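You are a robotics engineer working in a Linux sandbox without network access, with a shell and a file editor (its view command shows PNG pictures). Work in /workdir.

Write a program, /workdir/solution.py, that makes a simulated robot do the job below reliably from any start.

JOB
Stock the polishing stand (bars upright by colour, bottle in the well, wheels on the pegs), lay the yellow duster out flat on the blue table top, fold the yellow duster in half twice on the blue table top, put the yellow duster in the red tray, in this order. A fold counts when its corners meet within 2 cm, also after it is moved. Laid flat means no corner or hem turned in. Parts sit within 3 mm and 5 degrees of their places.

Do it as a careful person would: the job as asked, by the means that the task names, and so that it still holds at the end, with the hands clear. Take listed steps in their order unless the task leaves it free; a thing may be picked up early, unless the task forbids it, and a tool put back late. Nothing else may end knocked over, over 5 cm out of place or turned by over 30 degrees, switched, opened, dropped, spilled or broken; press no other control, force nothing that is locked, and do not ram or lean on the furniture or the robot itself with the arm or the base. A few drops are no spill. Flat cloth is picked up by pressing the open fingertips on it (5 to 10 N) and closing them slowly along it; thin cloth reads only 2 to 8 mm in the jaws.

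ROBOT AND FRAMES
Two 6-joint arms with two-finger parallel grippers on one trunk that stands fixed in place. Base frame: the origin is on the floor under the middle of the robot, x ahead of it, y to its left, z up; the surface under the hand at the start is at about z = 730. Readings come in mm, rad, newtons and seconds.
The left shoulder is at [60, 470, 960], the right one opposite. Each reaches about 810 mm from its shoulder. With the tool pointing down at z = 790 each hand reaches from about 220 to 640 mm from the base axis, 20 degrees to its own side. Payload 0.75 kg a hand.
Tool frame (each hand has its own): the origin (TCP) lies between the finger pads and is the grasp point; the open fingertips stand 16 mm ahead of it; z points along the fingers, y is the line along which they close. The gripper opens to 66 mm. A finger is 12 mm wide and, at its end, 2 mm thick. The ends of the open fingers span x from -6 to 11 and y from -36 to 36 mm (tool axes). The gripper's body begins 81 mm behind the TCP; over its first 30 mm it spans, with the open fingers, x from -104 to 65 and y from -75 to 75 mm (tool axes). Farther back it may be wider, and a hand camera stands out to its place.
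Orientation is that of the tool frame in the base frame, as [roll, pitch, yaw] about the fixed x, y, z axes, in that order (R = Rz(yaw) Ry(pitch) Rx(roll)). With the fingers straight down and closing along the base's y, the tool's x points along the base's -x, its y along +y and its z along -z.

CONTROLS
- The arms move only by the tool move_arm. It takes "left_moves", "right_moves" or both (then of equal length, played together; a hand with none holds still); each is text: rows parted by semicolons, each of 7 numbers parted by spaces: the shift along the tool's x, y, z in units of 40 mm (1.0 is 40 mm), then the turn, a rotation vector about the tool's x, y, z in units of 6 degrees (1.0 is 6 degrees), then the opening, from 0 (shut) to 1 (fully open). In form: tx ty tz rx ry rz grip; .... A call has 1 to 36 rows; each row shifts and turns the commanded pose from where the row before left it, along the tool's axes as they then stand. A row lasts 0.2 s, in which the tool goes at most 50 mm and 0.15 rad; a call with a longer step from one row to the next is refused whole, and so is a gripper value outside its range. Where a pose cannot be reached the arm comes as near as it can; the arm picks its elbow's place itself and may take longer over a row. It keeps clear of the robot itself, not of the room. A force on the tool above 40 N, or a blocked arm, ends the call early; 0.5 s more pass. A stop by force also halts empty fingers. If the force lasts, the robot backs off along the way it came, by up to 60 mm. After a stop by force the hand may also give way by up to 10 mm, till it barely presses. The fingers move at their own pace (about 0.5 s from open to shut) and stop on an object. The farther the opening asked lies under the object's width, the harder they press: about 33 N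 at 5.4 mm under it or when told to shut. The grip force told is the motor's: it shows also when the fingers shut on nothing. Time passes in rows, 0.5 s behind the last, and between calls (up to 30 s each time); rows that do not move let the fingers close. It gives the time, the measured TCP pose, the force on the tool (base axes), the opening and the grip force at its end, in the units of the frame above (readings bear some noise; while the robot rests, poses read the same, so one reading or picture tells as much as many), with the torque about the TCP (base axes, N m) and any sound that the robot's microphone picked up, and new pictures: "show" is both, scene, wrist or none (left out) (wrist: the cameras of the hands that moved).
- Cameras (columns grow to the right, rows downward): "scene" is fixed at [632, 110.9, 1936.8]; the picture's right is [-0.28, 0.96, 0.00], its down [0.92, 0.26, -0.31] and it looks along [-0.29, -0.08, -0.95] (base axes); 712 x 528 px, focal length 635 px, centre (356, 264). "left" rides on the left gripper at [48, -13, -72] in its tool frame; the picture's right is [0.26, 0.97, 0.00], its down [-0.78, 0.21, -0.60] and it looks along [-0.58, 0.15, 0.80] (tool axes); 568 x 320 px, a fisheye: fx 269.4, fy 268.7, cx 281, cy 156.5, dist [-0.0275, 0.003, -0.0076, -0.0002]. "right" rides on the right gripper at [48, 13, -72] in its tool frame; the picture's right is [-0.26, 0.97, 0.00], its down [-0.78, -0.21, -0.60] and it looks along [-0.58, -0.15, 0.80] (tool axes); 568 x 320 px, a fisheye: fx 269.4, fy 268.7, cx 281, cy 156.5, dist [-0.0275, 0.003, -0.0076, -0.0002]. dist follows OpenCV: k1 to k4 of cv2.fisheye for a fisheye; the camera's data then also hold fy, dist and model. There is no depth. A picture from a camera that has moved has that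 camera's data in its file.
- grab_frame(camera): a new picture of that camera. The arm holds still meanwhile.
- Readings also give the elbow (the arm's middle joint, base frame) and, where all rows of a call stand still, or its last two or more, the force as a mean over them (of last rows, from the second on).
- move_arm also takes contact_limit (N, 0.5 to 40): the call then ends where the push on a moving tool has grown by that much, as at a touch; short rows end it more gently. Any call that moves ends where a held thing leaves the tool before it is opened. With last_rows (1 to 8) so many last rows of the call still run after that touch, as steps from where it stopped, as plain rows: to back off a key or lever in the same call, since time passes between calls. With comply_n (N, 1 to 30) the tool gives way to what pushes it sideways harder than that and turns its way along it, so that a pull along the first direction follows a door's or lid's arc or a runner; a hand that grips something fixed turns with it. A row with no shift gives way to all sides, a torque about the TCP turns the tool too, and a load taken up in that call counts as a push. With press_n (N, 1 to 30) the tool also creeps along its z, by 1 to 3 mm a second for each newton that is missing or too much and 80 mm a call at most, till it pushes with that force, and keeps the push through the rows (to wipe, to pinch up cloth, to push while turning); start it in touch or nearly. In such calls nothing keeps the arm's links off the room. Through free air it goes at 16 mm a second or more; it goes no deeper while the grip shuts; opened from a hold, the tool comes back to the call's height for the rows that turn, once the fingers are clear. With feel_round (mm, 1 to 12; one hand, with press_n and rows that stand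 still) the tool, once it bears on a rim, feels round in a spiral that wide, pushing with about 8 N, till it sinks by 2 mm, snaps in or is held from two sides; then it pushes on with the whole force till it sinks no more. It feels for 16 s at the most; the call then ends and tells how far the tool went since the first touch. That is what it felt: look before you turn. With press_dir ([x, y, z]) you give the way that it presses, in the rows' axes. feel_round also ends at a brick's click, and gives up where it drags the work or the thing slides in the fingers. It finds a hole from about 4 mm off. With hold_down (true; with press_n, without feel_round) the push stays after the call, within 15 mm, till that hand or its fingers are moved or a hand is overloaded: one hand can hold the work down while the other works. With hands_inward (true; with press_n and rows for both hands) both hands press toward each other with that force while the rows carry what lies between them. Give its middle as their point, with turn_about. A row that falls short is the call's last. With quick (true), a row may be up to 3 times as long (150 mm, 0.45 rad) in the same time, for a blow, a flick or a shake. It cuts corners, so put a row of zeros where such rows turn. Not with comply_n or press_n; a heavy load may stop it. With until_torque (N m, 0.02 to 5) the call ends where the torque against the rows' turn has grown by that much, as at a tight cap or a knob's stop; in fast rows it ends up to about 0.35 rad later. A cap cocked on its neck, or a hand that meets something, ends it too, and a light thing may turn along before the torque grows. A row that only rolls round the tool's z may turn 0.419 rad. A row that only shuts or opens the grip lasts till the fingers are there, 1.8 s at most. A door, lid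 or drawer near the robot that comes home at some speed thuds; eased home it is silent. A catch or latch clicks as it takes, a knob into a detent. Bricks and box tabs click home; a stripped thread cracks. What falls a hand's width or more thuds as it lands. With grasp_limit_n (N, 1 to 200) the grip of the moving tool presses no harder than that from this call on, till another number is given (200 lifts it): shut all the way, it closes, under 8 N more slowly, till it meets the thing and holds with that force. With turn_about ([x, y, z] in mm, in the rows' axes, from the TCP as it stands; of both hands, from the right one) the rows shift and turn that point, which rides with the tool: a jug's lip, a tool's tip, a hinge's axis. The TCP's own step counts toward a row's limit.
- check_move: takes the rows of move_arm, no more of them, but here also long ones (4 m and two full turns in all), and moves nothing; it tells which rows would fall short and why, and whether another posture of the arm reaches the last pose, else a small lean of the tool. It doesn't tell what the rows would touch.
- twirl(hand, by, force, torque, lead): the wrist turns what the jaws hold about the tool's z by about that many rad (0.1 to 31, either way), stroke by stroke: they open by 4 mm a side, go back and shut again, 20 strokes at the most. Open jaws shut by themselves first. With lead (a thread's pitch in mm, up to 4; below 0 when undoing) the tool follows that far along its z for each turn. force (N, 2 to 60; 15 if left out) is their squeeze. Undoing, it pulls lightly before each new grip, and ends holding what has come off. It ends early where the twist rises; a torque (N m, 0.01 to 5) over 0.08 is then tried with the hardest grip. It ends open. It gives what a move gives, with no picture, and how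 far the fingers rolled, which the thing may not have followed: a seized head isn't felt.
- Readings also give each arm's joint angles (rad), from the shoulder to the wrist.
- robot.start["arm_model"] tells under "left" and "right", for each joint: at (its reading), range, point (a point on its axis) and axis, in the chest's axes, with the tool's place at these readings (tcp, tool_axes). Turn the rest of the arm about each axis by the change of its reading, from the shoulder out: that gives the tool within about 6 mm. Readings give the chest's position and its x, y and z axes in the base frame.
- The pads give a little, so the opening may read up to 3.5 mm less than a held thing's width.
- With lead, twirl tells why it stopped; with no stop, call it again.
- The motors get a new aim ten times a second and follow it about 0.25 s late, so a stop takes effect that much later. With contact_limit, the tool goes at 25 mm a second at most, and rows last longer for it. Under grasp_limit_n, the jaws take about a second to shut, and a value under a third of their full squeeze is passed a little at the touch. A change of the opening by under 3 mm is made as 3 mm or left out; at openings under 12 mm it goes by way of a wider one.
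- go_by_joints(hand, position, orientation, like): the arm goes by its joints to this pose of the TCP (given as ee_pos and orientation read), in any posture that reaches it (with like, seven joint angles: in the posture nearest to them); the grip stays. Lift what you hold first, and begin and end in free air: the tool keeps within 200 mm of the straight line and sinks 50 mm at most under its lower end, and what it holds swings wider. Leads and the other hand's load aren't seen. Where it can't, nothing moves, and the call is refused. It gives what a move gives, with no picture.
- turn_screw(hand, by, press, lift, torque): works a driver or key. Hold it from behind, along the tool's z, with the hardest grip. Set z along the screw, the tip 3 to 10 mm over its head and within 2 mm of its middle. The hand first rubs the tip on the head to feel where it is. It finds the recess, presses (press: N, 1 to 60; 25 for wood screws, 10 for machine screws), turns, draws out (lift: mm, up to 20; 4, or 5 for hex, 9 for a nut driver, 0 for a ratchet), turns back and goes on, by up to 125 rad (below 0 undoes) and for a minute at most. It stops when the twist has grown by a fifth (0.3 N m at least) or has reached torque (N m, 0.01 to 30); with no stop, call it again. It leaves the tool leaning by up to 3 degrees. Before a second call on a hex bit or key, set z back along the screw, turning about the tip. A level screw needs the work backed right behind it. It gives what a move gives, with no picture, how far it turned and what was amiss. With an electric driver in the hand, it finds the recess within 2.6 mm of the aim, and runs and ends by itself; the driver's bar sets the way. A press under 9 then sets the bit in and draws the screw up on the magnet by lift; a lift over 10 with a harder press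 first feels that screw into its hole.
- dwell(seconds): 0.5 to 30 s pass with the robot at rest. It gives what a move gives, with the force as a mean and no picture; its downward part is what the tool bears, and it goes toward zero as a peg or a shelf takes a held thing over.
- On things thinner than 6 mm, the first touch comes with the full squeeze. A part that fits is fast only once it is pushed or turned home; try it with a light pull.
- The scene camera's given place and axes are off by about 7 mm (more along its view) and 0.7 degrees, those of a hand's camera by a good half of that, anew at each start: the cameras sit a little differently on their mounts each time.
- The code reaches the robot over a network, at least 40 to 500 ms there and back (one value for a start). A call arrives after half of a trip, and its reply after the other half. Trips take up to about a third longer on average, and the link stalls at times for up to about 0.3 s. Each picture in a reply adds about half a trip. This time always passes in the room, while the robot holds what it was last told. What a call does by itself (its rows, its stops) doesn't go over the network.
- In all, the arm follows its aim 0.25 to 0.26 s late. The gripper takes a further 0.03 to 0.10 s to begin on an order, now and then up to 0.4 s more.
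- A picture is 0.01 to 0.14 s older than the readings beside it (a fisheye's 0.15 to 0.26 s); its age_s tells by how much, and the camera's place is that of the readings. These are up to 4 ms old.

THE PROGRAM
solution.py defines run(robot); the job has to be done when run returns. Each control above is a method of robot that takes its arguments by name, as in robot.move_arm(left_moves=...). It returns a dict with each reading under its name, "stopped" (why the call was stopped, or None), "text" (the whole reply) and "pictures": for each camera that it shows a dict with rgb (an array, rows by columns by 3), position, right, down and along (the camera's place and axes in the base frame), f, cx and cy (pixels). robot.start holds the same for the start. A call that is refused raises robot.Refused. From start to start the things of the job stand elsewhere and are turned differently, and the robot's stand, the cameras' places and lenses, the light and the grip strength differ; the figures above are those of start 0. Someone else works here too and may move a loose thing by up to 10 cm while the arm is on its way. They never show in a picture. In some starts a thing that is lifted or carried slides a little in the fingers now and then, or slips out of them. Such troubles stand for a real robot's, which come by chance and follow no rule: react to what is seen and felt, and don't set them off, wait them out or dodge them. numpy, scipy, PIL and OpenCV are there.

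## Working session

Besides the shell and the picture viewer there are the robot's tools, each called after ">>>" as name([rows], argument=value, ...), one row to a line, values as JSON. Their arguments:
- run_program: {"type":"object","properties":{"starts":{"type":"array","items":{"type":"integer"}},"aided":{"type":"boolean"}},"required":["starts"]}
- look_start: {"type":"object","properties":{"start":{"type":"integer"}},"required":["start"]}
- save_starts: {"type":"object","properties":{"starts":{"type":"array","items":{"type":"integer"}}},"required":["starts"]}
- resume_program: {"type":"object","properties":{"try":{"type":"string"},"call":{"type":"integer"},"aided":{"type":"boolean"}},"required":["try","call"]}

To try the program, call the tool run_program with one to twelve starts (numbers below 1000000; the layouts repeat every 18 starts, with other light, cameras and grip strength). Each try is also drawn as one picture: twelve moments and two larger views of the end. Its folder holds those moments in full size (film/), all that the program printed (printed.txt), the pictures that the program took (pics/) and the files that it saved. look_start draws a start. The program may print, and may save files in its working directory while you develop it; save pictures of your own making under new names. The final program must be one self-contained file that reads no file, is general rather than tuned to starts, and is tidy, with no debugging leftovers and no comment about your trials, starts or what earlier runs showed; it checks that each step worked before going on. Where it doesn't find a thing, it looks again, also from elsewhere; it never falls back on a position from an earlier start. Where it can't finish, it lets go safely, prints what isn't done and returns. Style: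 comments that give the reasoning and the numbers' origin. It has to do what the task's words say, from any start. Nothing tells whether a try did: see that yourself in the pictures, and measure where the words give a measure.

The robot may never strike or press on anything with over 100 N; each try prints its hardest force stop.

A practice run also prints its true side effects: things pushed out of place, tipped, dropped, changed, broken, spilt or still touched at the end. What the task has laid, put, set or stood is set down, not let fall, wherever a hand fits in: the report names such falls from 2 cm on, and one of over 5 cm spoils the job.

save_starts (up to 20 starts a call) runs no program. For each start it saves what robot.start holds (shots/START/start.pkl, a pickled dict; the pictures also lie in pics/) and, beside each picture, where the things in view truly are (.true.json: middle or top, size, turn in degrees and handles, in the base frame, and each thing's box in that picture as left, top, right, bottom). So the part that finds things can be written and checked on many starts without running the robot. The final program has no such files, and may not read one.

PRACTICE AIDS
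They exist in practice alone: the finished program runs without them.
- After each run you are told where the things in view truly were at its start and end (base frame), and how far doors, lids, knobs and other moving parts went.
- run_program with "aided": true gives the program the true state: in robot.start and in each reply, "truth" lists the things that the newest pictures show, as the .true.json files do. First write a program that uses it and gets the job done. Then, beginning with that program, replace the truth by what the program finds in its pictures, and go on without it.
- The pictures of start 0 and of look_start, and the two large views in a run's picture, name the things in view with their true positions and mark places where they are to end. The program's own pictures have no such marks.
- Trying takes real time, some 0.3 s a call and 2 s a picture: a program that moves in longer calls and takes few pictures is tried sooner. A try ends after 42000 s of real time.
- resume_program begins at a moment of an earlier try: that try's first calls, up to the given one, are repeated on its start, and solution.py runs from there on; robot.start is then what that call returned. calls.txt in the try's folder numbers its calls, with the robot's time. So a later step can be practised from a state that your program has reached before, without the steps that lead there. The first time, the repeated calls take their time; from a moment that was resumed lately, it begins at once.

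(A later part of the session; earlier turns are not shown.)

```bash
cd /workdir; python3 - <<'E'
p='/workdir/src/60_hands.py'; s=open(p).read()
a=s.index('# What the hand has within'); b=s.index('class Lost')
s=s[:a]+'''# Corner points of what the hand has within the box of its body: bracket, rails, camera, wrist and fingers.
HAND_SHAPE = np.vstack([box_points(-104, 0, -42, 42, -111, -81), box_points(-28, 28, -75, 75, -111, -81),
                        box_points(30, 72, -34, 34, -110, -61), box_points(-45, 45, -45, 45, -260, -140),
                        box_points(-2, 9, -20, 20, TIP, TIP)])


'''+s[b:]
s=s.replace("FLIPS = True\n","")
a=s.index('def hands_gap('); b=s.index('def paced(')
s=s[:a]+'''def hands_gaps(lefts, rights):
    """The gap between the hands for each pair of these poses: the widest slab that fits between them."""
    yaw = angle_of(lefts[0](PINCH) - rights[0](PINCH))
    normals = np.array([(rot_z(yaw + turn * DEG) @ rot_y(tilt * DEG))[:, 0]
                        for turn in (-30, 0, 30) for tilt in range(-45, 46, 15)]).T
    left, right = (np.array([pose(HAND_SHAPE) for pose in poses]) @ normals for poses in (lefts, rights))
    return (left.min(1)[:, None] - right.max(1)).max(2)


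'''+s[b:]
a=s.index('    def carry_both('); b=s.index('    def bear(')
s=s[:a]+'''    def carry_both(self, middles, apart, speed=22.0, toe=0.0):
        """Take the middle between both hands' fingertips through the points. By the second one the hands are
        side by side and so far apart. With `toe` they turn the ends of what they hold away from the robot."""
        left, right = tips(self.left), tips(self.right)
        undone = np.maximum(0.0, 1 - np.arange(len(middles) + 1) / 2)
        yaws, spans = undone * wrap(angle_of(left - right) - np.pi / 2), apart + undone * (norm(left - right) - apart)
        stations = paced(np.c_[[(left + right) / 2, *middles], 200 * yaws, spans], speed)    # a turn counts 200 mm a rad
        paths = {arm: self.carried(arm, [
            reaching(arm, (x, y, z) + side * span / 2 * rot_z(turn / 200)[:, 1], turn / 200 - side * np.pi / 2,
                     least_lean(span), self.rolls[arm.name] - side * toe) for x, y, z, turn, span in stations])
            for arm, side in zip(self.arms, (1, -1))}
        gap = min(hands_gaps([a], [b]).min() for a, b in zip(*paths.values()))
        if gap < 10: note("HANDS TIGHT", gap)
        self.bear(paths)

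'''+s[b:]
a=s.index('    def pinch_options('); b=s.index('    def pinch(self')
s=s[:a]+'''    def pinch_options(self, arm, spot, along, turns, span):
        """(cost, pose) for the ways to pinch at a spot, with the ridge turned from the direction `along` by
        one of `turns`. Upright and unturned is best."""
        columns, points, ahead = self.obstacles(), hand_points(span), bearing(arm, spot)
        options = []
        for turn, flip in itertools.product(np.multiply(turns, DEG), (0, np.pi)):
            heading = angle_of(along) + turn + flip
            off = abs(wrap(heading - ahead))
            for lean in np.arange(-36, 37, 6) * DEG if off < 150 * DEG else ():
                pose = tips_at(at(spot, 0), heading, lean)
                if min(arm.room(pose), arm.room(hovering(pose, 75))) > 0.02:
                    gap = min(columns.clearance(pose(points)), columns.clearance(hovering(pose, 75)(points)))
                    if gap > 4:
                        options.append((1.5 * abs(lean) + lean ** 2 + abs(turn) + 0.25 * off - min(gap, 20) / 20, pose))
        return options

    def pinch_pose(self, arm, spot, along, turns=(0,), span=SPAN):
        """The best of those poses, or None."""
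        options = self.pinch_options(arm, spot, along, turns, span)
        return min(options, key=lambda option: option[0], default=(0, None))[1]

    def best_pair(self, lefts, rights):
        """Of both hands' options, the cheapest pair (cost, left pose, right pose) that leaves room between the
        hands, and with which the wrists can turn till the hands are side by side; or None."""
        if not lefts or not rights:
            return None
        turn = wrap(np.pi / 2 - angle_of(lefts[0][1](PINCH) - rights[0][1](PINCH)))
        costs = [np.array([cost + 99 * (abs(wrap(heading_of(pose) - bearing(arm, pose.p)) + turn) > 145 * DEG)
                           for cost, pose in options]) for arm, options in zip(self.arms, (lefts, rights))]
        lefts, rights = ([pose for _, pose in options] for options in (lefts, rights))
        totals = costs[0][:, None] + costs[1] + 99 * (hands_gaps(lefts, rights) < 15) + abs(turn) / 2
        i, k = np.unravel_index(totals.argmin(), totals.shape)
        return (totals[i, k], lefts[i], rights[k]) if totals[i, k] < 50 and abs(turn) < 112 * DEG else None

    def pinch_both(self, left, right, span=SPAN):
        """Pinch at both poses, the farther one first. Returns how far apart the fingertips are."""
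        facing = angle_of(left(PINCH) - right(PINCH))
        self.rolls = {"left": heading_of(left) - facing - np.pi, "right": heading_of(right) - facing}
        for arm, pose in sorted(zip(self.arms, (left, right)), key=lambda pair: -pair[1].p[0]):
            self.pinch(arm, pose, span)
        return norm(tips(self.left) - tips(self.right))

'''+s[b:]
s=s.replace('''class Pincher(Stocker):
''','''class Pincher(Stocker):
    rolls = None                        # by how much each hand, as it pinched, was turned from facing the other
''')
open(p,'w').write(s)
p='/workdir/src/00_head.py'; s=open(p).read()
s=s.replace("from scipy.spatial.distance import cdist\n","")
open(p,'w').write(s)

p='/workdir/src/70_duster.py'; s=open(p).read()
s=s.replace('''        self.carry_both([at((2 * here + via) / 3, 0.55 * height), at((via + middle) / 2, height + 25)], apart, toe=toe)
        self.carry_both([at(middle, height + 4)], apart, toe=toe)
''','''        self.carry_both([at((2 * here + via) / 3, 0.55 * height), at((via + middle) / 2, height + 25),
                         at(middle, height + 4)], apart, toe=toe)
''')
s=s.replace('''self.pinch_pose(arm, spot, leg, 10 * DEG if corner.clean else 30 * DEG)''','''self.pinch_pose(arm, spot, leg, (-10, 0, 10) if corner.clean else (-30, -15, 0, 15, 30))''')
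s=s.replace("[self.pinch_pose(arm, cloth.middle)]","[self.pinch_pose(arm, cloth.middle, X, ANY_TURN)]")
s=s.replace("self.farthest - 25)","self.farthest - 70)")
s=s.replace("GRAB = 27.0 ","ANY_TURN = range(-90, 90, 18)\nGRAB = 27.0 ")
a=s.index('    def hem_poses('); b=s.index('    def lay_back(')
s=s[:a]+'''    def hem_grip(self, cloth, hem, exact):
        """Both hands' poses as far apart on a hem as they can get, or None.

        An `exact` grip has both corners with the ridges along the hem, and the duster beyond it.
        """
        stations = [HEM_END, hem.length - HEM_END]
        if not exact:
            stations += [station for trim in (20, 45, 70) for station in (HEM_END + trim, hem.length - HEM_END - trim)
                         if hem.length - trim > LONG_GRIP + 2 * HEM_END]
        options, grips = {}, []
        for arm, station in itertools.product(self.arms, stations):
            at_corner = station < 30 or hem.whole and station > hem.length - 30
            spot = cloth.nearest(hem.corner.point + station * hem.way) + HEM_DEPTH * hem.inward
            turns = (-10, 0, 10) if exact else (-10, 0, 10, 80, 90, 100) if at_corner else ANY_TURN
            options[arm, station] = self.pinch_options(arm, spot, hem.way, turns, HEM_SPAN)
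        for left, right in itertools.permutations(stations, 2):
            if abs(left - right) < min(LONG_GRIP, hem.length - 2 * HEM_END - 1) or exact and cross(hem.inward, hem.way) * (left - right) < 0:
                continue
            pair = self.best_pair(options[self.left, left], options[self.right, right])
            if pair:
                grips.append((pair[0] - abs(left - right) / 20 + 0.5 * (left < right), *pair[1:]))
        return min(grips, key=lambda grip: grip[0])[1:] if grips else None

'''+s[b:]
s=s.replace("GRAB = 27.0 ","LONG_GRIP = 185.0\nGRAB = 27.0 ")
a=s.index('                hem, poses, beyond ='); b=s.index('                note("DID", done)')
s=s[:a]+'''                hem, grip, exact = self.best_grip(cloth, not done.endswith("LL")) if not stuck else (None,) * 3
                if not hem:
                    done += "T"
                    self.trail(cloth)
                else:
                    done += "L" if exact else "S" if norm(grip[0](PINCH) - grip[1](PINCH)) > LONG_GRIP - 5 else "W"
                    note("HEM", hem.corner.point, hem.end, hem.corner.chance, done)
                    apart = self.pinch_both(*grip, HEM_SPAN) - 3
                    if done[-1] == "S":
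                        self.sweep_out(apart)
                    else:
                        spare = max(0.0, SIDE - 2 * HEM_END - apart)        # of the held hem, beyond the second hand
                        on_right = norm(tips(self.right)[:2] - hem.corner.point) < hem.length / 2
                        self.lay_back(apart, self.bed[1] - spare * (0.5 if on_right else 0.2))
'''+s[b:]
a=s.index('    def best_hem(')
s=s[:a]+'''    def best_grip(self, cloth, last):
        """The hem to take next, the hands' poses, and whether it is an exact grip, as the `last` lay needs one."""
        hems = [hem for hem in cloth.hems() if hem.whole or hem.corner.chance > 0.25]
        wholes = sorted((hem for hem in hems if hem.whole and last), key=lambda hem: -hem.inward[0])
        for hem, exact in [(hem, True) for hem in wholes] + [(hem, False) for hem in hems]:
            grip = self.hem_grip(cloth, hem, exact)
            if grip:
                return hem, grip, exact
        return None, None, None
'''
open(p,'w').write(s)

p='/workdir/src/80_fold.py'; s=open(p).read()
a=s.index('        poses = self.pair_poses(spots)'); b=s.index('        end, run = self.bed - (SIDE / 2 - 45)')
s=s[:a]+'''        pair = self.best_pair(*(self.pinch_options(arm, spot, across, (0,), SPAN) for arm, spot in spots.items()))
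        if not pair:
            raise Lost
        apart = self.pinch_both(*pair[1:])
        cloth_truth(self, "pinched!")
'''+s[b:]
open(p,'w').write(s)
E
python3 build.py; cd dev; cat > t22.py <<'E'
from dry import *
import time,dry
class C:
    def nearest(s,p): return p
class K: pass
for name in ('029_start3/ck217','029_start12/ck180','029_start7/ck335','029_start0/ck178','029_start2/ck205'):
    print('=====',name)
    w=restore('/workdir/runs/%s.pkl'%name); b=w.bed; print('bed',b,'far',w.farthest)
    d,n=name.split('/ck'); c=cloth_in(load('/workdir/runs/%s/v%s.pkl'%(d,n)))
    t=time.time(); print('trail'); w.trail(c); w.release()
    for tag,p,ang,L,side in [('W',(-75,-130),0,115,1),('W',(-75,-130),90,115,-1),('W',(-75,-130),45,130,1),('W',(-30,-60),110,105,-1),('W',(-30,-60),10,130,1),
                        ('S',(-145,-145),0,285,1),('S',(-145,-30),0,285,-1),('L',(-135,-145),90,290,-1),('L',(-60,-145),110,290,-1)]:
        k=K(); k.point=b+p; e=k.point+L*rot_z(ang*DEG)[:2,0]; h=Hem(k,e,side,L>280); t=time.time()
        g=w.hem_grip(C(),h,tag=='L')
        print(tag,p,ang,L,g and [(round((q(PINCH)[:2]-k.point)@h.way),round(heading_of(q)/DEG),round(np.arccos(min(1,-q.R[2,2]))/DEG)) for q in g],round(time.time()-t,1))
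        if not g: continue
        a=w.pinch_both(*g,HEM_SPAN)
        if tag=='S': w.sweep_out(a-3)
        else: w.lay_back(a-3,b[1]-0.5*max(0,262-a))
        w.release()
E
time python3 t22.py 2>&1 | grep -v "laid\|sheet\|hung" | tr '\n' '~' | sed 's/~   / | /g' | tr '~' '\n'
```

```text
===== 029_start3/ck217
bed [413.4 232. ] far 681.3831909736746
trail
W (-75, -130) 0 115 None 0.3
W (-75, -130) 90 115 [(100, 90, 24), (15, 90, 30)] 0.3 | run 321.00 82.00
W (-75, -130) 45 130 [(115, 45, 24), (15, 45, 24)] 0.3 | run 324.72 97.00
W (-30, -60) 110 105 None 0.3
W (-30, -60) 10 130 None 0.3
S (-145, -145) 0 285 [(270, 0, 12), (15, 90, 12)] 0.9
S (-145, -30) 0 285 None 1.0
L (-135, -145) 90 290 [(275, -90, 0), (15, 90, 12)] 0.2 | run 328.05 257.00 | CARRY TIGHT right 2.15 0.04
L (-60, -145) 110 290 [(275, -80, 0), (15, 100, 30)] 0.1 | run 328.05 257.00
===== 029_start12/ck180
bed [400.   32.2] far 596.6227046522863
trail | CARRY TIGHT left 5.03 0.04
W (-75, -130) 0 115 None 0.3
W (-75, -130) 90 115 [(100, -90, 30), (15, -90, 24)] 0.5 | CARRY TIGHT right -10.89 0.05 | run 324.62 82.00 | CARRY TIGHT right -14.54 0.04
W (-75, -130) 45 130 [(115, 45, 24), (15, 45, 24)] 0.3 | CARRY TIGHT left -12.63 0.05 | run 324.62 97.00 | CARRY TIGHT left -12.54 0.05
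W (-30, -60) 110 105 [(90, -88, 36), (15, -70, 30)] 0.3 | CARRY TIGHT right -10.89 0.05 | run 324.62 72.00 | CARRY TIGHT right -13.37 0.03
W (-30, -60) 10 130 None 0.2
S (-145, -145) 0 285 [(15, -90, 12), (270, 170, 6)] 0.9 | CARRY TIGHT left -26.16 0.04
S (-145, -30) 0 285 [(250, -54, 24), (15, 0, 0)] 1.0 | CARRY TIGHT left 2.37 0.06 | CARRY TIGHT left -35.00 0.03
L (-135, -145) 90 290 [(275, -90, 0), (15, 90, 0)] 0.1 | run 324.62 257.00
L (-60, -145) 110 290 [(275, -60, 24), (15, -60, 0)] 0.1 | CARRY TIGHT right -10.85 0.06 | run 324.62 257.00 | CARRY TIGHT right -8.76 0.06
===== 029_start7/ck335
bed [400.   79.5] far 588.054508054476
trail | CARRY TIGHT left 2.04 0.04
W (-75, -130) 0 115 None 0.4
W (-75, -130) 90 115 [(100, -90, 36), (15, -80, 24)] 0.4 | CARRY TIGHT right -12.61 0.08 | run 316.05 82.00 | CARRY TIGHT right -15.39 0.04
W (-75, -130) 45 130 [(115, 45, 24), (15, 45, 24)] 0.3 | CARRY TIGHT left -12.25 0.06 | run 316.05 97.00 | CARRY TIGHT left -13.94 0.04
W (-30, -60) 110 105 [(90, 92, 36), (15, 110, 30)] 0.3 | CARRY TIGHT left -2.73 0.07 | run 316.05 72.00 | CARRY TIGHT left -12.91 0.04
W (-30, -60) 10 130 None 0.3
S (-145, -145) 0 285 [(15, 0, 0), (270, -10, 24)] 1.0 | CARRY TIGHT right -13.42 0.03 | JUMP right 0.64 | CARRY TIGHT left -31.41 0.04
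S (-145, -30) 0 285 [(270, 0, 24), (15, 0, 0)] 1.0 | CARRY TIGHT left -5.35 0.09 | JUMP left 0.7 | CARRY TIGHT left -48.12 0.04
L (-135, -145) 90 290 [(275, -90, 0), (15, 90, 0)] 0.1 | run 316.05 257.00
L (-60, -145) 110 290 [(275, -60, 24), (15, -60, 0)] 0.1 | CARRY TIGHT right -14.22 0.04 | run 316.05 257.00 | CARRY TIGHT right -17.25 0.06
===== 029_start0/ck178
bed [415.7  79.9] far 683.7260062530868
trail
W (-75, -130) 0 115 None 0.3
W (-75, -130) 90 115 [(100, 90, 24), (15, 90, 30)] 0.4 | CARRY TIGHT left 5.88 0.07 | run 396.00 82.00 | CARRY TIGHT left 3.86 0.04
W (-75, -130) 45 130 [(115, 45, 24), (15, 45, 24)] 0.3 | CARRY TIGHT left 3.75 0.10 | run 394.72 97.00 | CARRY TIGHT left 3.29 0.05
W (-30, -60) 110 105 [(90, -70, 36), (15, 110, 36)] 0.3 | HANDS TIGHT 0.59 | run 396.00 72.00 | HANDS TIGHT 0.59
W (-30, -60) 10 130 None 0.2
S (-145, -145) 0 285 [(15, 0, 0), (270, 0, 24)] 0.8
S (-145, -30) 0 285 [(270, -10, 24), (15, 0, 0)] 1.0
L (-135, -145) 90 290 [(275, -90, 0), (15, 90, 0)] 0.1 | run 348.05 257.00
L (-60, -145) 110 290 [(275, -80, 0), (15, 110, 0)] 0.1 | run 348.05 257.00
===== 029_start2/ck205
bed [400.  130.1] far 632.3892343130102
trail
W (-75, -130) 0 115 None 0.3
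W (-75, -130) 90 115 [(100, 90, 24), (15, 90, 30)] 0.4 | CARRY TIGHT left -5.71 0.04 | run 360.39 82.00 | CARRY TIGHT left -9.94 0.04
W (-75, -130) 45 130 [(115, 45, 36), (15, 45, 18)] 0.4 | CARRY TIGHT left -8.71 0.06 | run 360.39 97.00 | CARRY TIGHT left -9.82 0.05
W (-30, -60) 110 105 [(90, 92, 36), (15, 110, 36)] 0.3 | CARRY TIGHT left 1.86 0.07 | run 360.39 72.00 | CARRY TIGHT left -4.29 0.03
W (-30, -60) 10 130 [(115, -116, 36), (15, 10, 36)] 0.3 | run 360.39 97.00
S (-145, -145) 0 285 [(250, -54, 24), (15, 0, 0)] 0.9 | CARRY TIGHT left -3.88 0.03
S (-145, -30) 0 285 [(270, 0, 12), (15, 90, 6)] 1.0 | CARRY TIGHT left -7.23 0.07
L (-135, -145) 90 290 [(275, -90, 0), (15, 90, 0)] 0.1 | run 348.05 257.00
L (-60, -145) 110 290 [(275, -60, 24), (15, -60, 0)] 0.1 | CARRY TIGHT right -0.52 0.06 | run 348.05 257.00 | CARRY TIGHT right 1.50 0.04
real	1m24.389s
user	1m24.260s
sys	0m0.130s
```

```bash
cd /workdir; python3 - <<'E'
p='/workdir/src/70_duster.py'; s=open(p).read()
a=s.index('    def within_reach('); b=s.index('    def hoist(')
s=s[:a]+'''    def within_reach(self, middle, apart, toe):
        """Whether both hands, side by side, can hold the duster so far apart about this point."""
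        columns, body = self.obstacles(), hand_points(8)
        return all(any(arm.room(pose) > 0.03 and columns.clearance(pose(body)) > 4 for pose in reaching(
            arm, middle + side * apart / 2 * np.r_[Y, 0], -side * np.pi / 2, least_lean(apart), self.rolls[arm.name] - side * toe))
            for arm, side in zip(self.arms, (1, -1)))

'''+s[b:]
s=s.replace("at(end + run * X, longest), apart):","at(end + run * X, longest), apart, toe):")
s=s.replace('''        run = min(longest + 80, self.farthest - end[0])
''','''        run, toe = min(longest + 80, self.farthest - end[0]), TOE * (apart > LONG_GRIP)
''')
s=s.replace("self.hoist(end + run * X, apart, longest, TOE)","self.hoist(end + run * X, apart, longest, toe)").replace("apart, 17, TOE)","apart, 17, toe)")
s=s.replace('''        self.carry(self.left, [point + apart / 2 * np.r_[Y, 0] for point in stations[4:]], -np.pi / 3, 17)
''','''        self.carry(self.left, [at((min(x, self.farthest - 65), y + apart / 2), z - TABLE_Z) for x, y, z in stations[4:]],
                   heading_of(self.left.pose), 17)
''')
open(p,'w').write(s)
E
python3 build.py; cd dev; python3 t22.py 2>&1 | grep -v "laid\|sheet\|hung" | tr '\n' '~' | sed 's/~   / | /g' | tr '~' '\n' | grep -v None | sed 's/CARRY TIGHT//g'
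```

```text
===== 029_start3/ck217
bed [413.4 232. ] far 681.3831909736746
trail
W (-75, -130) 90 115 [(100, 90, 24), (15, 90, 30)] 0.3 | run 321.00 82.00
W (-75, -130) 45 130 [(115, 45, 24), (15, 45, 24)] 0.3 | run 324.72 97.00
S (-145, -145) 0 285 [(270, 0, 12), (15, 90, 12)] 0.9
L (-135, -145) 90 290 [(275, -90, 0), (15, 90, 12)] 0.1 | run 333.05 257.00 |  right 2.15 0.05
L (-60, -145) 110 290 [(275, -80, 0), (15, 100, 30)] 0.1 | run 333.05 257.00
===== 029_start12/ck180
bed [400.   32.2] far 596.6227046522863
trail |  left 5.03 0.04
W (-75, -130) 90 115 [(100, -90, 30), (15, -90, 24)] 0.4 |  right 6.49 0.10 | run 304.62 82.00 |  right 6.91 0.05
W (-75, -130) 45 130 [(115, 45, 24), (15, 45, 24)] 0.3 |  left 5.65 0.05 | run 304.62 97.00 |  left 4.74 0.05
W (-30, -60) 110 105 [(90, -88, 36), (15, -70, 30)] 0.3 |  right 5.69 0.04 | run 309.62 72.00 |  right 2.61 0.05
S (-145, -145) 0 285 [(15, -90, 12), (270, 170, 6)] 0.8
S (-145, -30) 0 285 [(250, -54, 24), (15, 0, 0)] 0.9 |  left 2.37 0.06 |  left 2.73 0.05
L (-135, -145) 90 290 [(275, -90, 0), (15, 90, 0)] 0.1 | run 324.62 257.00
L (-60, -145) 110 290 [(275, -60, 24), (15, -60, 0)] 0.1 |  right 7.25 0.05 | run 304.62 257.00
===== 029_start7/ck335
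bed [400.   79.5] far 588.054508054476
trail |  left 2.04 0.04
W (-75, -130) 90 115 [(100, -90, 36), (15, -80, 24)] 0.4 |  right 4.76 0.06 | run 296.05 82.00 |  right 1.85 0.04
W (-75, -130) 45 130 [(115, 45, 24), (15, 45, 24)] 0.3 |  left 5.16 0.06 | run 301.05 97.00 |  left 4.90 0.04
W (-30, -60) 110 105 [(90, 92, 36), (15, 110, 30)] 0.3 | run 291.05 72.00 |  left 6.93 0.04
S (-145, -145) 0 285 [(15, 0, 0), (270, -10, 24)] 0.8 |  right -13.42 0.03 | JUMP right 0.64
S (-145, -30) 0 285 [(270, 0, 24), (15, 0, 0)] 0.9 |  left -5.35 0.09 | JUMP left 0.7
L (-135, -145) 90 290 [(275, -90, 0), (15, 90, 0)] 0.1 | run 316.05 257.00
L (-60, -145) 110 290 [(275, -60, 24), (15, -60, 0)] 0.1 |  right 7.56 0.08 | run 286.05 257.00
===== 029_start0/ck178
bed [415.7  79.9] far 683.7260062530868
trail
W (-75, -130) 90 115 [(100, 90, 24), (15, 90, 30)] 0.3 |  left 7.51 0.05 | run 391.00 82.00 |  left 6.19 0.05
W (-75, -130) 45 130 [(115, 45, 24), (15, 45, 24)] 0.3 |  left 7.36 0.08 | run 389.72 97.00 |  left 7.56 0.05
W (-30, -60) 110 105 [(90, -70, 36), (15, 110, 36)] 0.3 | run 396.00 72.00
S (-145, -145) 0 285 [(15, 0, 0), (270, 0, 24)] 0.8
S (-145, -30) 0 285 [(270, -10, 24), (15, 0, 0)] 0.9
L (-135, -145) 90 290 [(275, -90, 0), (15, 90, 0)] 0.1 | run 348.05 257.00
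L (-60, -145) 110 290 [(275, -80, 0), (15, 110, 0)] 0.1 | run 348.05 257.00
===== 029_start2/ck205
bed [400.  130.1] far 632.3892343130102
trail
W (-75, -130) 90 115 [(100, 90, 24), (15, 90, 30)] 0.3 |  left 4.86 0.09 | run 345.39 82.00 |  left 5.04 0.05
W (-75, -130) 45 130 [(115, 45, 36), (15, 45, 18)] 0.3 |  left 7.97 0.05 | run 345.39 97.00
W (-30, -60) 110 105 [(90, 92, 36), (15, 110, 36)] 0.3 |  left 4.36 0.05 | run 350.39 72.00 |  left -0.78 0.04
W (-30, -60) 10 130 [(115, -116, 36), (15, 10, 36)] 0.3 | run 360.39 97.00
S (-145, -145) 0 285 [(250, -54, 24), (15, 0, 0)] 0.8 |  left 5.90 0.04
S (-145, -30) 0 285 [(270, 0, 12), (15, 90, 6)] 0.9
L (-135, -145) 90 290 [(275, -90, 0), (15, 90, 0)] 0.1 | run 348.05 257.00
L (-60, -145) 110 290 [(275, -60, 24), (15, -60, 0)] 0.1 | run 338.05 257.00
```

```bash
cd /workdir; sed -i 's|max(0.0, 1 - k / 12))     # what|max(0.0, 1 - k / max(12, 0.6 * len(options))))     # what|' src/60_hands.py; sed -i 's/w.spread(7)/w.spread(9)/' dev/main_f1.py; ./b.sh main_f1; python3 -m py_compile solution.py
```

```text
(no output)
```

>>> run_program(starts=[0,1,2,3,7,8,10,12], aided=true)

```text
start 0: the program ran to its end; ended at 929 s after 348 calls; force stops 1, the hardest at 42 N; side effects: none; picture: runs/030_start0/film.png
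truly, at the start (base frame, mm): compound bar middle [380.0, -221.0, 766.0], turned -118.0 degrees; compound bar middle [386.0, -277.0, 766.0], turned 44.0 degrees; compound bar middle [316.0, 28.0, 766.0], turned 109.0 degrees; felt wheel middle [332.0, -69.0, 739.0], turned 58.0 degrees; felt wheel middle [305.0, -216.0, 739.0], turned 76.0 degrees; felt wheel middle [303.0, -331.0, 739.0], turned 110.0 degrees; polish bottle middle [433.0, -381.0, 770.0], turned -48.0 degrees; yellow duster middle [505.0, 97.0, 750.0], its own corners [[527.0, 59.0, 731.0], [508.0, -37.0, 733.0], [458.0, 104.0, 799.0], [561.0, 197.0, 731.0]], 30% lying open; blue table top top [493.0, 80.0, 730.0], turned 90.0 degrees; red tray top [450.0, 375.0, 734.0], turned 90.0 degrees; red tray middle [450.0, 375.0, 742.0], turned -90.0 degrees
truly, at the end (base frame, mm): compound bar middle [562.0, -142.0, 774.0], turned -91.0 degrees; compound bar middle [563.0, -201.0, 774.0], turned 90.0 degrees; compound bar middle [562.0, -262.0, 774.0], turned 89.0 degrees; felt wheel middle [501.0, -146.0, 747.0], turned 20.0 degrees; felt wheel middle [500.0, -314.0, 747.0], turned 46.0 degrees; felt wheel middle [500.0, -230.0, 747.0], turned 102.0 degrees; polish bottle middle [561.0, -330.0, 778.0], turned 3.0 degrees; yellow duster middle [484.0, 78.0, 733.0], its own corners [[563.0, -54.0, 735.0], [595.0, 219.0, 747.0], [344.0, 221.0, 731.0], [373.0, -53.0, 751.0]], 88% lying open; blue table top top [493.0, 80.0, 730.0], turned 90.0 degrees; red tray top [450.0, 375.0, 734.0], turned 90.0 degrees; brown spares box left lid wing middle [332.0, -685.0, 731.0], turned to 0.0 degrees (shut 90.0, open 0.0); white tray middle [192.0, 682.0, 740.0], turned 0.0 degrees; brown spares box lid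 flap middle [428.0, -587.0, 731.0], turned to 0.0 degrees (shut 90.0, open 0.0); brown spares box lid middle [428.0, -688.0, 731.0], turned to 0.0 degrees (shut 90.0, open 0.0); brown spares box left back ear middle [322.0, -795.0, 731.0], turned to 0.0 degrees (shut 90.0, open 0.0); clothes brush middle [202.0, 870.0, 778.0], turned 14.0 degrees
truly, parts that move: brown spares box left lid wing turns from 90 (shut) to 0 (open) degrees: 0 at the start, 0 to 0 on the way, 0 at the end; brown spares box lid flap turns from 90 (shut) to 0 (open) degrees: 0 at the start, 0 to 0 on the way, 0 at the end; brown spares box lid turns from 90 (shut) to 0 (open) degrees: 0 at the start, 0 to 0 on the way, 0 at the end; brown spares box left back ear turns from 90 (shut) to 0 (open) degrees: 0 at the start, 0 to 0 on the way, 0 at the end; brown spares box back wall turns from 90 (shut) to 0 (open) degrees: -0 at the start, -0 to -0 on the way, -0 at the end; brown spares box right lid wing turns from 90 (shut) to 0 (open) degrees: 0 at the start, 0 to 0 on the way, 0 at the end; brown spares box right side turns from 90 (shut) to 0 (open) degrees: 0 at the start, 0 to 0 on the way, 0 at the end; brown spares box right back ear turns from 90 (shut) to 0 (open) degrees: 0 at the start, 0 to 0 on the way, 0 at the end

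start 1: the program ran to its end; ended at 883 s after 342 calls; force stops 0; side effects: none; picture: runs/030_start1/film.png
truly, at the start (base frame, mm): compound bar middle [346.0, -251.0, 766.0], turned -25.0 degrees; compound bar middle [393.0, -380.0, 766.0], turned -12.0 degrees; compound bar middle [450.0, -95.0, 766.0], turned 85.0 degrees; felt wheel middle [331.0, -138.0, 739.0], turned 109.0 degrees; felt wheel middle [270.0, -233.0, 739.0], turned -90.0 degrees; felt wheel middle [272.0, -318.0, 739.0], turned 6.0 degrees; polish bottle middle [460.0, -449.0, 770.0], turned 62.0 degrees; yellow duster middle [494.0, 43.0, 746.0], its own corners [[521.0, 18.0, 731.0], [486.0, -81.0, 769.0], [434.0, 42.0, 763.0], [547.0, 149.0, 731.0]], 29% lying open; blue table top top [442.0, 30.0, 730.0], turned 90.0 degrees; red tray top [400.0, 325.0, 734.0], turned 90.0 degrees; red tray middle [400.0, 325.0, 742.0], turned -90.0 degrees
truly, at the end (base frame, mm): compound bar middle [513.0, -192.0, 774.0], turned -90.0 degrees; compound bar middle [513.0, -252.0, 774.0], turned 91.0 degrees; compound bar middle [512.0, -312.0, 774.0], turned 90.0 degrees; felt wheel middle [450.0, -363.0, 747.0], turned 83.0 degrees; felt wheel middle [450.0, -279.0, 747.0], turned -83.0 degrees; felt wheel middle [450.0, -195.0, 747.0], turned 24.0 degrees; polish bottle middle [511.0, -380.0, 778.0], turned 104.0 degrees; yellow duster middle [367.0, -67.0, 743.0], its own corners [[353.0, -211.0, 731.0], [248.0, -73.0, 733.0], [335.0, -119.0, 731.0], [517.0, -110.0, 731.0]], 48% lying open; blue table top top [442.0, 30.0, 730.0], turned 90.0 degrees; red tray top [400.0, 325.0, 734.0], turned 90.0 degrees; white tray middle [142.0, 632.0, 740.0], turned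 0.0 degrees; brown spares box left lid wing middle [282.0, -735.0, 731.0], turned to 0.0 degrees (shut 90.0, open 0.0); brown spares box lid flap middle [378.0, -636.0, 731.0], turned to 0.0 degrees (shut 90.0, open 0.0); brown spares box lid middle [378.0, -738.0, 731.0], turned to 0.0 degrees (shut 90.0, open 0.0); clothes brush middle [152.0, 820.0, 778.0], turned 14.0 degrees; folded blue shorts middle [180.0, 845.0, 754.0], turned 1.0 degrees
truly, parts that move: brown spares box left lid wing turns from 90 (shut) to 0 (open) degrees: 0 at the start, 0 to 0 on the way, 0 at the end; brown spares box lid flap turns from 90 (shut) to 0 (open) degrees: 0 at the start, 0 to 0 on the way, 0 at the end; brown spares box lid turns from 90 (shut) to 0 (open) degrees: 0 at the start, 0 to 0 on the way, 0 at the end; brown spares box right lid wing turns from 90 (shut) to 0 (open) degrees: 0 at the start, 0 to 0 on the way, 0 at the end; brown spares box back wall turns from 90 (shut) to 0 (open) degrees: -0 at the start, -0 to -0 on the way, -0 at the end; brown spares box right back ear turns from 90 (shut) to 0 (open) degrees: 0 at the start, 0 to 0 on the way, 0 at the end; brown spares box left back ear turns from 90 (shut) to 0 (open) degrees: 0 at the start, 0 to 0 on the way, 0 at the end

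start 2: the program ran to its end; ended at 769 s after 305 calls; force stops 0; side effects: none; picture: runs/030_start2/film.png
truly, at the start (base frame, mm): compound bar middle [365.0, -97.0, 766.0], turned -58.0 degrees; compound bar middle [350.0, -277.0, 766.0], turned -146.0 degrees; compound bar middle [358.0, 100.0, 766.0], turned -93.0 degrees; felt wheel middle [356.0, 11.0, 739.0], turned 157.0 degrees; felt wheel middle [262.0, -129.0, 739.0], turned -120.0 degrees; felt wheel middle [262.0, -318.0, 739.0], turned -33.0 degrees; polish bottle middle [355.0, -344.0, 770.0], turned -60.0 degrees; yellow duster middle [482.0, 165.0, 745.0], its own corners [[507.0, 137.0, 731.0], [481.0, 27.0, 754.0], [413.0, 162.0, 759.0], [507.0, 285.0, 731.0]], 32% lying open; blue table top top [442.0, 130.0, 730.0], turned 90.0 degrees; red tray top [400.0, 425.0, 734.0], turned 90.0 degrees; red tray middle [400.0, 425.0, 742.0], turned -90.0 degrees
truly, at the end (base frame, mm): compound bar middle [512.0, -92.0, 774.0], turned -91.0 degrees; compound bar middle [513.0, -151.0, 774.0], turned -90.0 degrees; compound bar middle [513.0, -212.0, 774.0], turned -90.0 degrees; felt wheel middle [450.0, -181.0, 747.0], turned 107.0 degrees; felt wheel middle [450.0, -96.0, 747.0], turned 37.0 degrees; felt wheel middle [450.0, -263.0, 747.0], turned 119.0 degrees; polish bottle middle [511.0, -280.0, 778.0], turned -23.0 degrees; yellow duster middle [524.0, 142.0, 742.0], its own corners [[385.0, 53.0, 731.0], [454.0, 183.0, 733.0], [530.0, 221.0, 731.0], [485.0, 58.0, 734.0]], 33% lying open; blue table top top [442.0, 130.0, 730.0], turned 90.0 degrees; red tray top [400.0, 425.0, 734.0], turned 90.0 degrees; brown spares box left lid wing middle [282.0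, -635.0, 731.0], turned to 0.0 degrees (shut 90.0, open 0.0); brown spares box lid middle [378.0, -638.0, 731.0], turned to 0.0 degrees (shut 90.0, open 0.0); brown spares box left back ear middle [272.0, -745.0, 731.0], turned to 0.0 degrees (shut 90.0, open 0.0); brown spares box back wall middle [378.0, -745.0, 731.0], turned to -0.0 degrees (shut 90.0, open 0.0); brown spares box lid flap middle [378.0, -537.0, 731.0], turned to 0.0 degrees (shut 90.0, open 0.0); white tray middle [142.0, 732.0, 740.0], turned 0.0 degrees
truly, parts that move: brown spares box left lid wing turns from 90 (shut) to 0 (open) degrees: 0 at the start, 0 to 0 on the way, 0 at the end; brown spares box lid turns from 90 (shut) to 0 (open) degrees: 0 at the start, 0 to 0 on the way, 0 at the end; brown spares box left back ear turns from 90 (shut) to 0 (open) degrees: 0 at the start, 0 to 0 on the way, 0 at the end; brown spares box lid flap turns from 90 (shut) to 0 (open) degrees: 0 at the start, 0 to 0 on the way, 0 at the end; brown spares box back wall turns from 90 (shut) to 0 (open) degrees: -0 at the start, -0 to -0 on the way, -0 at the end; brown spares box right lid wing turns from 90 (shut) to 0 (open) degrees: 0 at the start, 0 to 0 on the way, 0 at the end; brown spares box front wall turns from 90 (shut) to 0 (open) degrees: -0 at the start, -0 to -0 on the way, -0 at the end; brown spares box left side turns from 90 (shut) to 0 (open) degrees: 0 at the start, 0 to 0 on the way, 0 at the end

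start 3: the program ran to its end; ended at 797 s after 316 calls; force stops 0; side effects: none; picture: runs/030_start3/film.png
truly, at the start (base frame, mm): compound bar middle [408.0, 40.0, 766.0], turned 84.0 degrees; compound bar middle [397.0, -142.0, 766.0], turned -137.0 degrees; compound bar middle [400.0, 148.0, 766.0], turned -72.0 degrees; felt wheel middle [334.0, 77.0, 739.0], turned -100.0 degrees; felt wheel middle [392.0, -36.0, 739.0], turned 82.0 degrees; felt wheel middle [315.0, -138.0, 739.0], turned 66.0 degrees; polish bottle middle [335.0, -211.0, 770.0], turned -3.0 degrees; yellow duster middle [527.0, 267.0, 745.0], its own corners [[549.0, 229.0, 731.0], [515.0, 124.0, 733.0], [478.0, 260.0, 764.0], [602.0, 371.0, 731.0]], 30% lying open; blue table top top [492.0, 230.0, 730.0], turned 90.0 degrees; red tray top [450.0, 525.0, 734.0], turned 90.0 degrees; red tray middle [450.0, 525.0, 742.0], turned -90.0 degrees
truly, at the end (base frame, mm): compound bar middle [562.0, 8.0, 774.0], turned 89.0 degrees; compound bar middle [562.0, -52.0, 774.0], turned 92.0 degrees; compound bar middle [562.0, -112.0, 774.0], turned -89.0 degrees; felt wheel middle [501.0, -164.0, 747.0], turned -130.0 degrees; felt wheel middle [500.0, -79.0, 747.0], turned 50.0 degrees; felt wheel middle [500.0, 4.0, 747.0], turned 106.0 degrees; polish bottle middle [559.0, -180.0, 778.0], turned 5.0 degrees; yellow duster middle [534.0, 223.0, 738.0], its own corners [[597.0, 366.0, 739.0], [442.0, 238.0, 744.0], [427.0, 61.0, 738.0], [476.0, 288.0, 735.0]], 37% lying open; blue table top top [492.0, 230.0, 730.0], turned 90.0 degrees; red tray top [450.0, 525.0, 734.0], turned 90.0 degrees; brown spares box left back ear middle [322.0, -645.0, 731.0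], turned to 0.0 degrees (shut 90.0, open 0.0); brown spares box left lid wing middle [332.0, -535.0, 731.0], turned to 0.0 degrees (shut 90.0, open 0.0); brown spares box left side middle [322.0, -757.0, 731.0], turned to 0.0 degrees (shut 90.0, open 0.0); brown spares box back wall middle [428.0, -645.0, 731.0], turned to -0.0 degrees (shut 90.0, open 0.0); brown spares box lid middle [428.0, -538.0, 731.0], turned to 0.0 degrees (shut 90.0, open 0.0); brown spares box middle [428.0, -757.0, 731.0], turned 0.0 degrees
truly, parts that move: brown spares box left back ear turns from 90 (shut) to 0 (open) degrees: 0 at the start, 0 to 0 on the way, 0 at the end; brown spares box left lid wing turns from 90 (shut) to 0 (open) degrees: 0 at the start, 0 to 0 on the way, 0 at the end; brown spares box left side turns from 90 (shut) to 0 (open) degrees: 0 at the start, 0 to 0 on the way, 0 at the end; brown spares box back wall turns from 90 (shut) to 0 (open) degrees: -0 at the start, -0 to -0 on the way, -0 at the end; brown spares box lid turns from 90 (shut) to 0 (open) degrees: 0 at the start, 0 to 0 on the way, 0 at the end; brown spares box lid flap turns from 90 (shut) to 0 (open) degrees: 0 at the start, 0 to 0 on the way, 0 at the end; brown spares box right lid wing turns from 90 (shut) to 0 (open) degrees: 0 at the start, 0 to 0 on the way, 0 at the end; brown spares box right back ear turns from 90 (shut) to 0 (open) degrees: 0 at the start, 0 to 0 on the way, 0 at the end

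start 7: the program ran to its end; ended at 852 s after 342 calls; force stops 0; side effects: none; picture: runs/030_start7/film.png
truly, at the start (base frame, mm): compound bar middle [200.0, -67.0, 766.0], turned -53.0 degrees; compound bar middle [324.0, -287.0, 766.0], turned -116.0 degrees; compound bar middle [327.0, -80.0, 766.0], turned -99.0 degrees; felt wheel middle [246.0, 30.0, 739.0], turned -53.0 degrees; felt wheel middle [318.0, -196.0, 739.0], turned 88.0 degrees; felt wheel middle [236.0, -333.0, 739.0], turned 119.0 degrees; polish bottle middle [335.0, -372.0, 770.0], turned 44.0 degrees; yellow duster middle [428.0, 96.0, 746.0], its own corners [[445.0, 62.0, 731.0], [417.0, -46.0, 733.0], [407.0, 166.0, 766.0], [493.0, 189.0, 731.0]], 31% lying open; blue table top top [393.0, 80.0, 730.0], turned 90.0 degrees; red tray top [350.0, 375.0, 734.0], turned 90.0 degrees; brown spares box lid flap middle [328.0, -587.0, 731.0], turned to 0.0 degrees (shut 90.0, open 0.0); brown spares box right lid wing middle [424.0, -685.0, 731.0], turned to 0.0 degrees (shut 90.0, open 0.0); red tray middle [350.0, 375.0, 742.0], turned -90.0 degrees; brown spares box lid middle [328.0, -688.0, 731.0], turned to 0.0 degrees (shut 90.0, open 0.0); brown spares box left lid wing middle [232.0, -685.0, 731.0], turned to 0.0 degrees (shut 90.0, open 0.0); brown spares box right back ear middle [434.0, -795.0, 731.0], turned to 0.0 degrees (shut 90.0, open 0.0)
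truly, at the end (base frame, mm): compound bar middle [462.0, -141.0, 774.0], turned -90.0 degrees; compound bar middle [462.0, -201.0, 774.0], turned -90.0 degrees; compound bar middle [463.0, -262.0, 774.0], turned -90.0 degrees; felt wheel middle [400.0, -145.0, 747.0], turned 150.0 degrees; felt wheel middle [400.0, -230.0, 747.0], turned 56.0 degrees; felt wheel middle [400.0, -313.0, 747.0], turned -95.0 degrees; polish bottle middle [461.0, -330.0, 778.0], turned 72.0 degrees; yellow duster middle [466.0, 98.0, 735.0], its own corners [[513.0, -14.0, 732.0], [349.0, -49.0, 731.0], [342.0, 244.0, 731.0], [519.0, 180.0, 733.0]], 70% lying open; blue table top top [393.0, 80.0, 730.0], turned 90.0 degrees; red tray top [350.0, 375.0, 734.0], turned 90.0 degrees; brown spares box left lid wing middle [232.0, -685.0, 731.0], turned to 0.0 degrees (shut 90.0, open 0.0); brown spares box lid flap middle [328.0, -587.0, 731.0], turned to 0.0 degrees (shut 90.0, open 0.0); brown spares box lid middle [328.0, -688.0, 731.0], turned to 0.0 degrees (shut 90.0, open 0.0); brown spares box right lid wing middle [424.0, -685.0, 731.0], turned to 0.0 degrees (shut 90.0, open 0.0); brown spares box left back ear middle [222.0, -795.0, 731.0], turned to 0.0 degrees (shut 90.0, open 0.0); brown spares box back wall middle [328.0, -795.0, 731.0], turned to -0.0 degrees (shut 90.0, open 0.0)
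truly, parts that move: brown spares box lid flap turns from 90 (shut) to 0 (open) degrees: 0 at the start, 0 to 0 on the way, 0 at the end; brown spares box right lid wing turns from 90 (shut) to 0 (open) degrees: 0 at the start, 0 to 0 on the way, 0 at the end; brown spares box lid turns from 90 (shut) to 0 (open) degrees: 0 at the start, 0 to 0 on the way, 0 at the end; brown spares box left lid wing turns from 90 (shut) to 0 (open) degrees: 0 at the start, 0 to 0 on the way, 0 at the end; brown spares box right back ear turns from 90 (shut) to 0 (open) degrees: 0 at the start, 0 to 0 on the way, 0 at the end; brown spares box left back ear turns from 90 (shut) to 0 (open) degrees: 0 at the start, 0 to 0 on the way, 0 at the end; brown spares box back wall turns from 90 (shut) to 0 (open) degrees: -0 at the start, -0 to -0 on the way, -0 at the end

start 8: the program ran to its end; ended at 912 s after 431 calls; force stops 0; side effects: none; picture: runs/030_start8/film.png
truly, at the start (base frame, mm): compound bar middle [299.0, -40.0, 766.0], turned -81.0 degrees; compound bar middle [442.0, -165.0, 766.0], turned 36.0 degrees; compound bar middle [427.0, -28.0, 766.0], turned -56.0 degrees; felt wheel middle [317.0, 35.0, 739.0], turned 20.0 degrees; felt wheel middle [316.0, -105.0, 739.0], turned 102.0 degrees; felt wheel middle [308.0, -229.0, 739.0], turned 75.0 degrees; polish bottle middle [445.0, -232.0, 770.0], turned 38.0 degrees; yellow duster middle [459.0, 188.0, 746.0], its own corners [[466.0, 164.0, 731.0], [401.0, 98.0, 770.0], [427.0, 219.0, 760.0], [536.0, 281.0, 731.0]], 31% lying open; blue table top top [492.0, 180.0, 730.0], turned 90.0 degrees; red tray top [450.0, 475.0, 734.0], turned 90.0 degrees; red tray middle [450.0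, 475.0, 742.0], turned -90.0 degrees
truly, at the end (base frame, mm): compound bar middle [563.0, -41.0, 774.0], turned 90.0 degrees; compound bar middle [563.0, -102.0, 774.0], turned 90.0 degrees; compound bar middle [563.0, -161.0, 774.0], turned -90.0 degrees; felt wheel middle [500.0, -130.0, 747.0], turned -28.0 degrees; felt wheel middle [500.0, -214.0, 747.0], turned 57.0 degrees; felt wheel middle [500.0, -46.0, 747.0], turned 41.0 degrees; polish bottle middle [561.0, -230.0, 778.0], turned 19.0 degrees; yellow duster middle [424.0, 143.0, 736.0], its own corners [[299.0, 244.0, 731.0], [568.0, 247.0, 749.0], [555.0, 17.0, 745.0], [286.0, 17.0, 740.0]], 78% lying open; blue table top top [492.0, 180.0, 730.0], turned 90.0 degrees; red tray top [450.0, 475.0, 734.0], turned 90.0 degrees; brown spares box left back ear middle [322.0, -695.0, 731.0], turned to 0.0 degrees (shut 90.0, open 0.0); brown spares box left lid wing middle [332.0, -585.0, 731.0], turned to 0.0 degrees (shut 90.0, open 0.0); brown spares box lid middle [428.0, -588.0, 731.0], turned to 0.0 degrees (shut 90.0, open 0.0); brown spares box back wall middle [428.0, -695.0, 731.0], turned to -0.0 degrees (shut 90.0, open 0.0); brown spares box left side middle [322.0, -807.0, 731.0], turned to 0.0 degrees (shut 90.0, open 0.0); white tray middle [192.0, 782.0, 740.0], turned 0.0 degrees
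truly, parts that move: brown spares box left back ear turns from 90 (shut) to 0 (open) degrees: 0 at the start, 0 to 0 on the way, 0 at the end; brown spares box left lid wing turns from 90 (shut) to 0 (open) degrees: 0 at the start, 0 to 0 on the way, 0 at the end; brown spares box lid turns from 90 (shut) to 0 (open) degrees: 0 at the start, 0 to 0 on the way, 0 at the end; brown spares box back wall turns from 90 (shut) to 0 (open) degrees: -0 at the start, -0 to -0 on the way, -0 at the end; brown spares box left side turns from 90 (shut) to 0 (open) degrees: 0 at the start, 0 to 0 on the way, 0 at the end; brown spares box lid flap turns from 90 (shut) to 0 (open) degrees: 0 at the start, 0 to 0 on the way, 0 at the end; brown spares box right lid wing turns from 90 (shut) to 0 (open) degrees: 0 at the start, 0 to 0 on the way, 0 at the end; brown spares box left front ear turns from 90 (shut) to 0 (open) degrees: -0 at the start, -0 to -0 on the way, -0 at the end

start 10: the program ran to its end; ended at 922 s after 363 calls; force stops 0; side effects: none; picture: runs/030_start10/film.png
truly, at the start (base frame, mm): compound bar middle [349.0, -169.0, 766.0], turned 67.0 degrees; compound bar middle [390.0, -274.0, 766.0], turned -53.0 degrees; compound bar middle [391.0, -39.0, 766.0], turned -106.0 degrees; felt wheel middle [259.0, -108.0, 739.0], turned 2.0 degrees; felt wheel middle [256.0, -188.0, 739.0], turned 94.0 degrees; felt wheel middle [317.0, -275.0, 739.0], turned 72.0 degrees; polish bottle middle [299.0, -360.0, 770.0], turned -42.0 degrees; yellow duster middle [465.0, 96.0, 748.0], its own corners [[476.0, 79.0, 731.0], [472.0, -24.0, 731.0], [410.0, 77.0, 790.0], [485.0, 240.0, 731.0]], 27% lying open; blue table top top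 [442.0, 80.0, 730.0], turned 90.0 degrees; red tray top [400.0, 375.0, 734.0], turned 90.0 degrees
truly, at the end (base frame, mm): compound bar middle [513.0, -142.0, 774.0], turned 90.0 degrees; compound bar middle [512.0, -201.0, 774.0], turned 90.0 degrees; compound bar middle [513.0, -262.0, 774.0], turned -90.0 degrees; felt wheel middle [451.0, -314.0, 747.0], turned 149.0 degrees; felt wheel middle [450.0, -230.0, 747.0], turned 109.0 degrees; felt wheel middle [451.0, -146.0, 747.0], turned 44.0 degrees; polish bottle middle [511.0, -329.0, 778.0], turned -17.0 degrees; yellow duster middle [494.0, 114.0, 735.0], its own corners [[397.0, -51.0, 735.0], [371.0, 216.0, 731.0], [540.0, 212.0, 735.0], [490.0, 18.0, 746.0]], 70% lying open; blue table top top [442.0, 80.0, 730.0], turned 90.0 degrees; red tray top [400.0, 375.0, 734.0], turned 90.0 degrees; brown spares box left lid wing middle [282.0, -685.0, 731.0], turned to 0.0 degrees (shut 90.0, open 0.0); white tray middle [142.0, 682.0, 740.0], turned 0.0 degrees; brown spares box lid flap middle [378.0, -586.0, 731.0], turned to 0.0 degrees (shut 90.0, open 0.0); brown spares box lid middle [378.0, -688.0, 731.0], turned to 0.0 degrees (shut 90.0, open 0.0); brown spares box left back ear middle [272.0, -795.0, 731.0], turned to 0.0 degrees (shut 90.0, open 0.0); brown spares box back wall middle [378.0, -795.0, 731.0], turned to -0.0 degrees (shut 90.0, open 0.0)
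truly, parts that move: brown spares box left lid wing turns from 90 (shut) to 0 (open) degrees: 0 at the start, 0 to 0 on the way, 0 at the end; brown spares box lid flap turns from 90 (shut) to 0 (open) degrees: 0 at the start, 0 to 0 on the way, 0 at the end; brown spares box lid turns from 90 (shut) to 0 (open) degrees: 0 at the start, 0 to 0 on the way, 0 at the end; brown spares box left back ear turns from 90 (shut) to 0 (open) degrees: 0 at the start, 0 to 0 on the way, 0 at the end; brown spares box back wall turns from 90 (shut) to 0 (open) degrees: -0 at the start, -0 to -0 on the way, -0 at the end; brown spares box right lid wing turns from 90 (shut) to 0 (open) degrees: 0 at the start, 0 to 0 on the way, 0 at the end

start 12: the program ran to its end; ended at 740 s after 319 calls; force stops 0; side effects: none; picture: runs/030_start12/film.png
truly, at the start (base frame, mm): compound bar middle [317.0, -146.0, 766.0], turned -97.0 degrees; compound bar middle [318.0, -277.0, 766.0], turned -119.0 degrees; compound bar middle [337.0, -82.0, 766.0], turned 106.0 degrees; felt wheel middle [254.0, -140.0, 739.0], turned -4.0 degrees; felt wheel middle [236.0, -265.0, 739.0], turned 100.0 degrees; felt wheel middle [296.0, -342.0, 739.0], turned 86.0 degrees; polish bottle middle [274.0, -411.0, 770.0], turned 124.0 degrees; yellow duster middle [437.0, 41.0, 744.0], its own corners [[463.0, 10.0, 731.0], [443.0, -96.0, 733.0], [366.0, 31.0, 746.0], [494.0, 161.0, 731.0]], 28% lying open; blue table top top [393.0, 30.0, 730.0], turned 90.0 degrees; red tray top [350.0, 325.0, 734.0], turned 90.0 degrees; red tray middle [350.0, 325.0, 742.0], turned -90.0 degrees
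truly, at the end (base frame, mm): compound bar middle [462.0, -191.0, 774.0], turned -90.0 degrees; compound bar middle [461.0, -253.0, 774.0], turned -90.0 degrees; compound bar middle [462.0, -313.0, 774.0], turned 90.0 degrees; felt wheel middle [400.0, -196.0, 747.0], turned -8.0 degrees; felt wheel middle [400.0, -364.0, 747.0], turned -114.0 degrees; felt wheel middle [399.0, -280.0, 747.0], turned 73.0 degrees; polish bottle middle [459.0, -380.0, 778.0], turned 158.0 degrees; yellow duster middle [461.0, 19.0, 739.0], its own corners [[287.0, -90.0, 733.0], [464.0, 43.0, 731.0], [519.0, 165.0, 745.0], [402.0, 69.0, 741.0]], 36% lying open; blue table top top [393.0, 30.0, 730.0], turned 90.0 degrees; red tray top [350.0, 325.0, 734.0], turned 90.0 degrees; brown spares box lid flap middle [328.0, -637.0, 731.0], turned to 0.0 degrees (shut 90.0, open 0.0); brown spares box left lid wing middle [232.0, -735.0, 731.0], turned to 0.0 degrees (shut 90.0, open 0.0); brown spares box lid middle [328.0, -738.0, 731.0], turned to 0.0 degrees (shut 90.0, open 0.0); brown spares box right lid wing middle [424.0, -735.0, 731.0], turned to 0.0 degrees (shut 90.0, open 0.0); white tray middle [92.0, 632.0, 740.0], turned 0.0 degrees; brown spares box back wall middle [328.0, -845.0, 731.0], turned to -0.0 degrees (shut 90.0, open 0.0)
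truly, parts that move: brown spares box lid flap turns from 90 (shut) to 0 (open) degrees: 0 at the start, 0 to 0 on the way, 0 at the end; brown spares box left lid wing turns from 90 (shut) to 0 (open) degrees: 0 at the start, 0 to 0 on the way, 0 at the end; brown spares box lid turns from 90 (shut) to 0 (open) degrees: 0 at the start, 0 to 0 on the way, 0 at the end; brown spares box right lid wing turns from 90 (shut) to 0 (open) degrees: 0 at the start, 0 to 0 on the way, 0 at the end; brown spares box back wall turns from 90 (shut) to 0 (open) degrees: -0 at the start, -0 to -0 on the way, -0 at the end; brown spares box left back ear turns from 90 (shut) to 0 (open) degrees: 0 at the start, 0 to 0 on the way, 0 at the end; brown spares box right back ear turns from 90 (shut) to 0 (open) degrees: 0 at the start, 0 to 0 on the way, 0 at the end; brown spares box right side turns from 90 (shut) to 0 (open) degrees: 0 at the start, 0 to 0 on the way, 0 at the end
```

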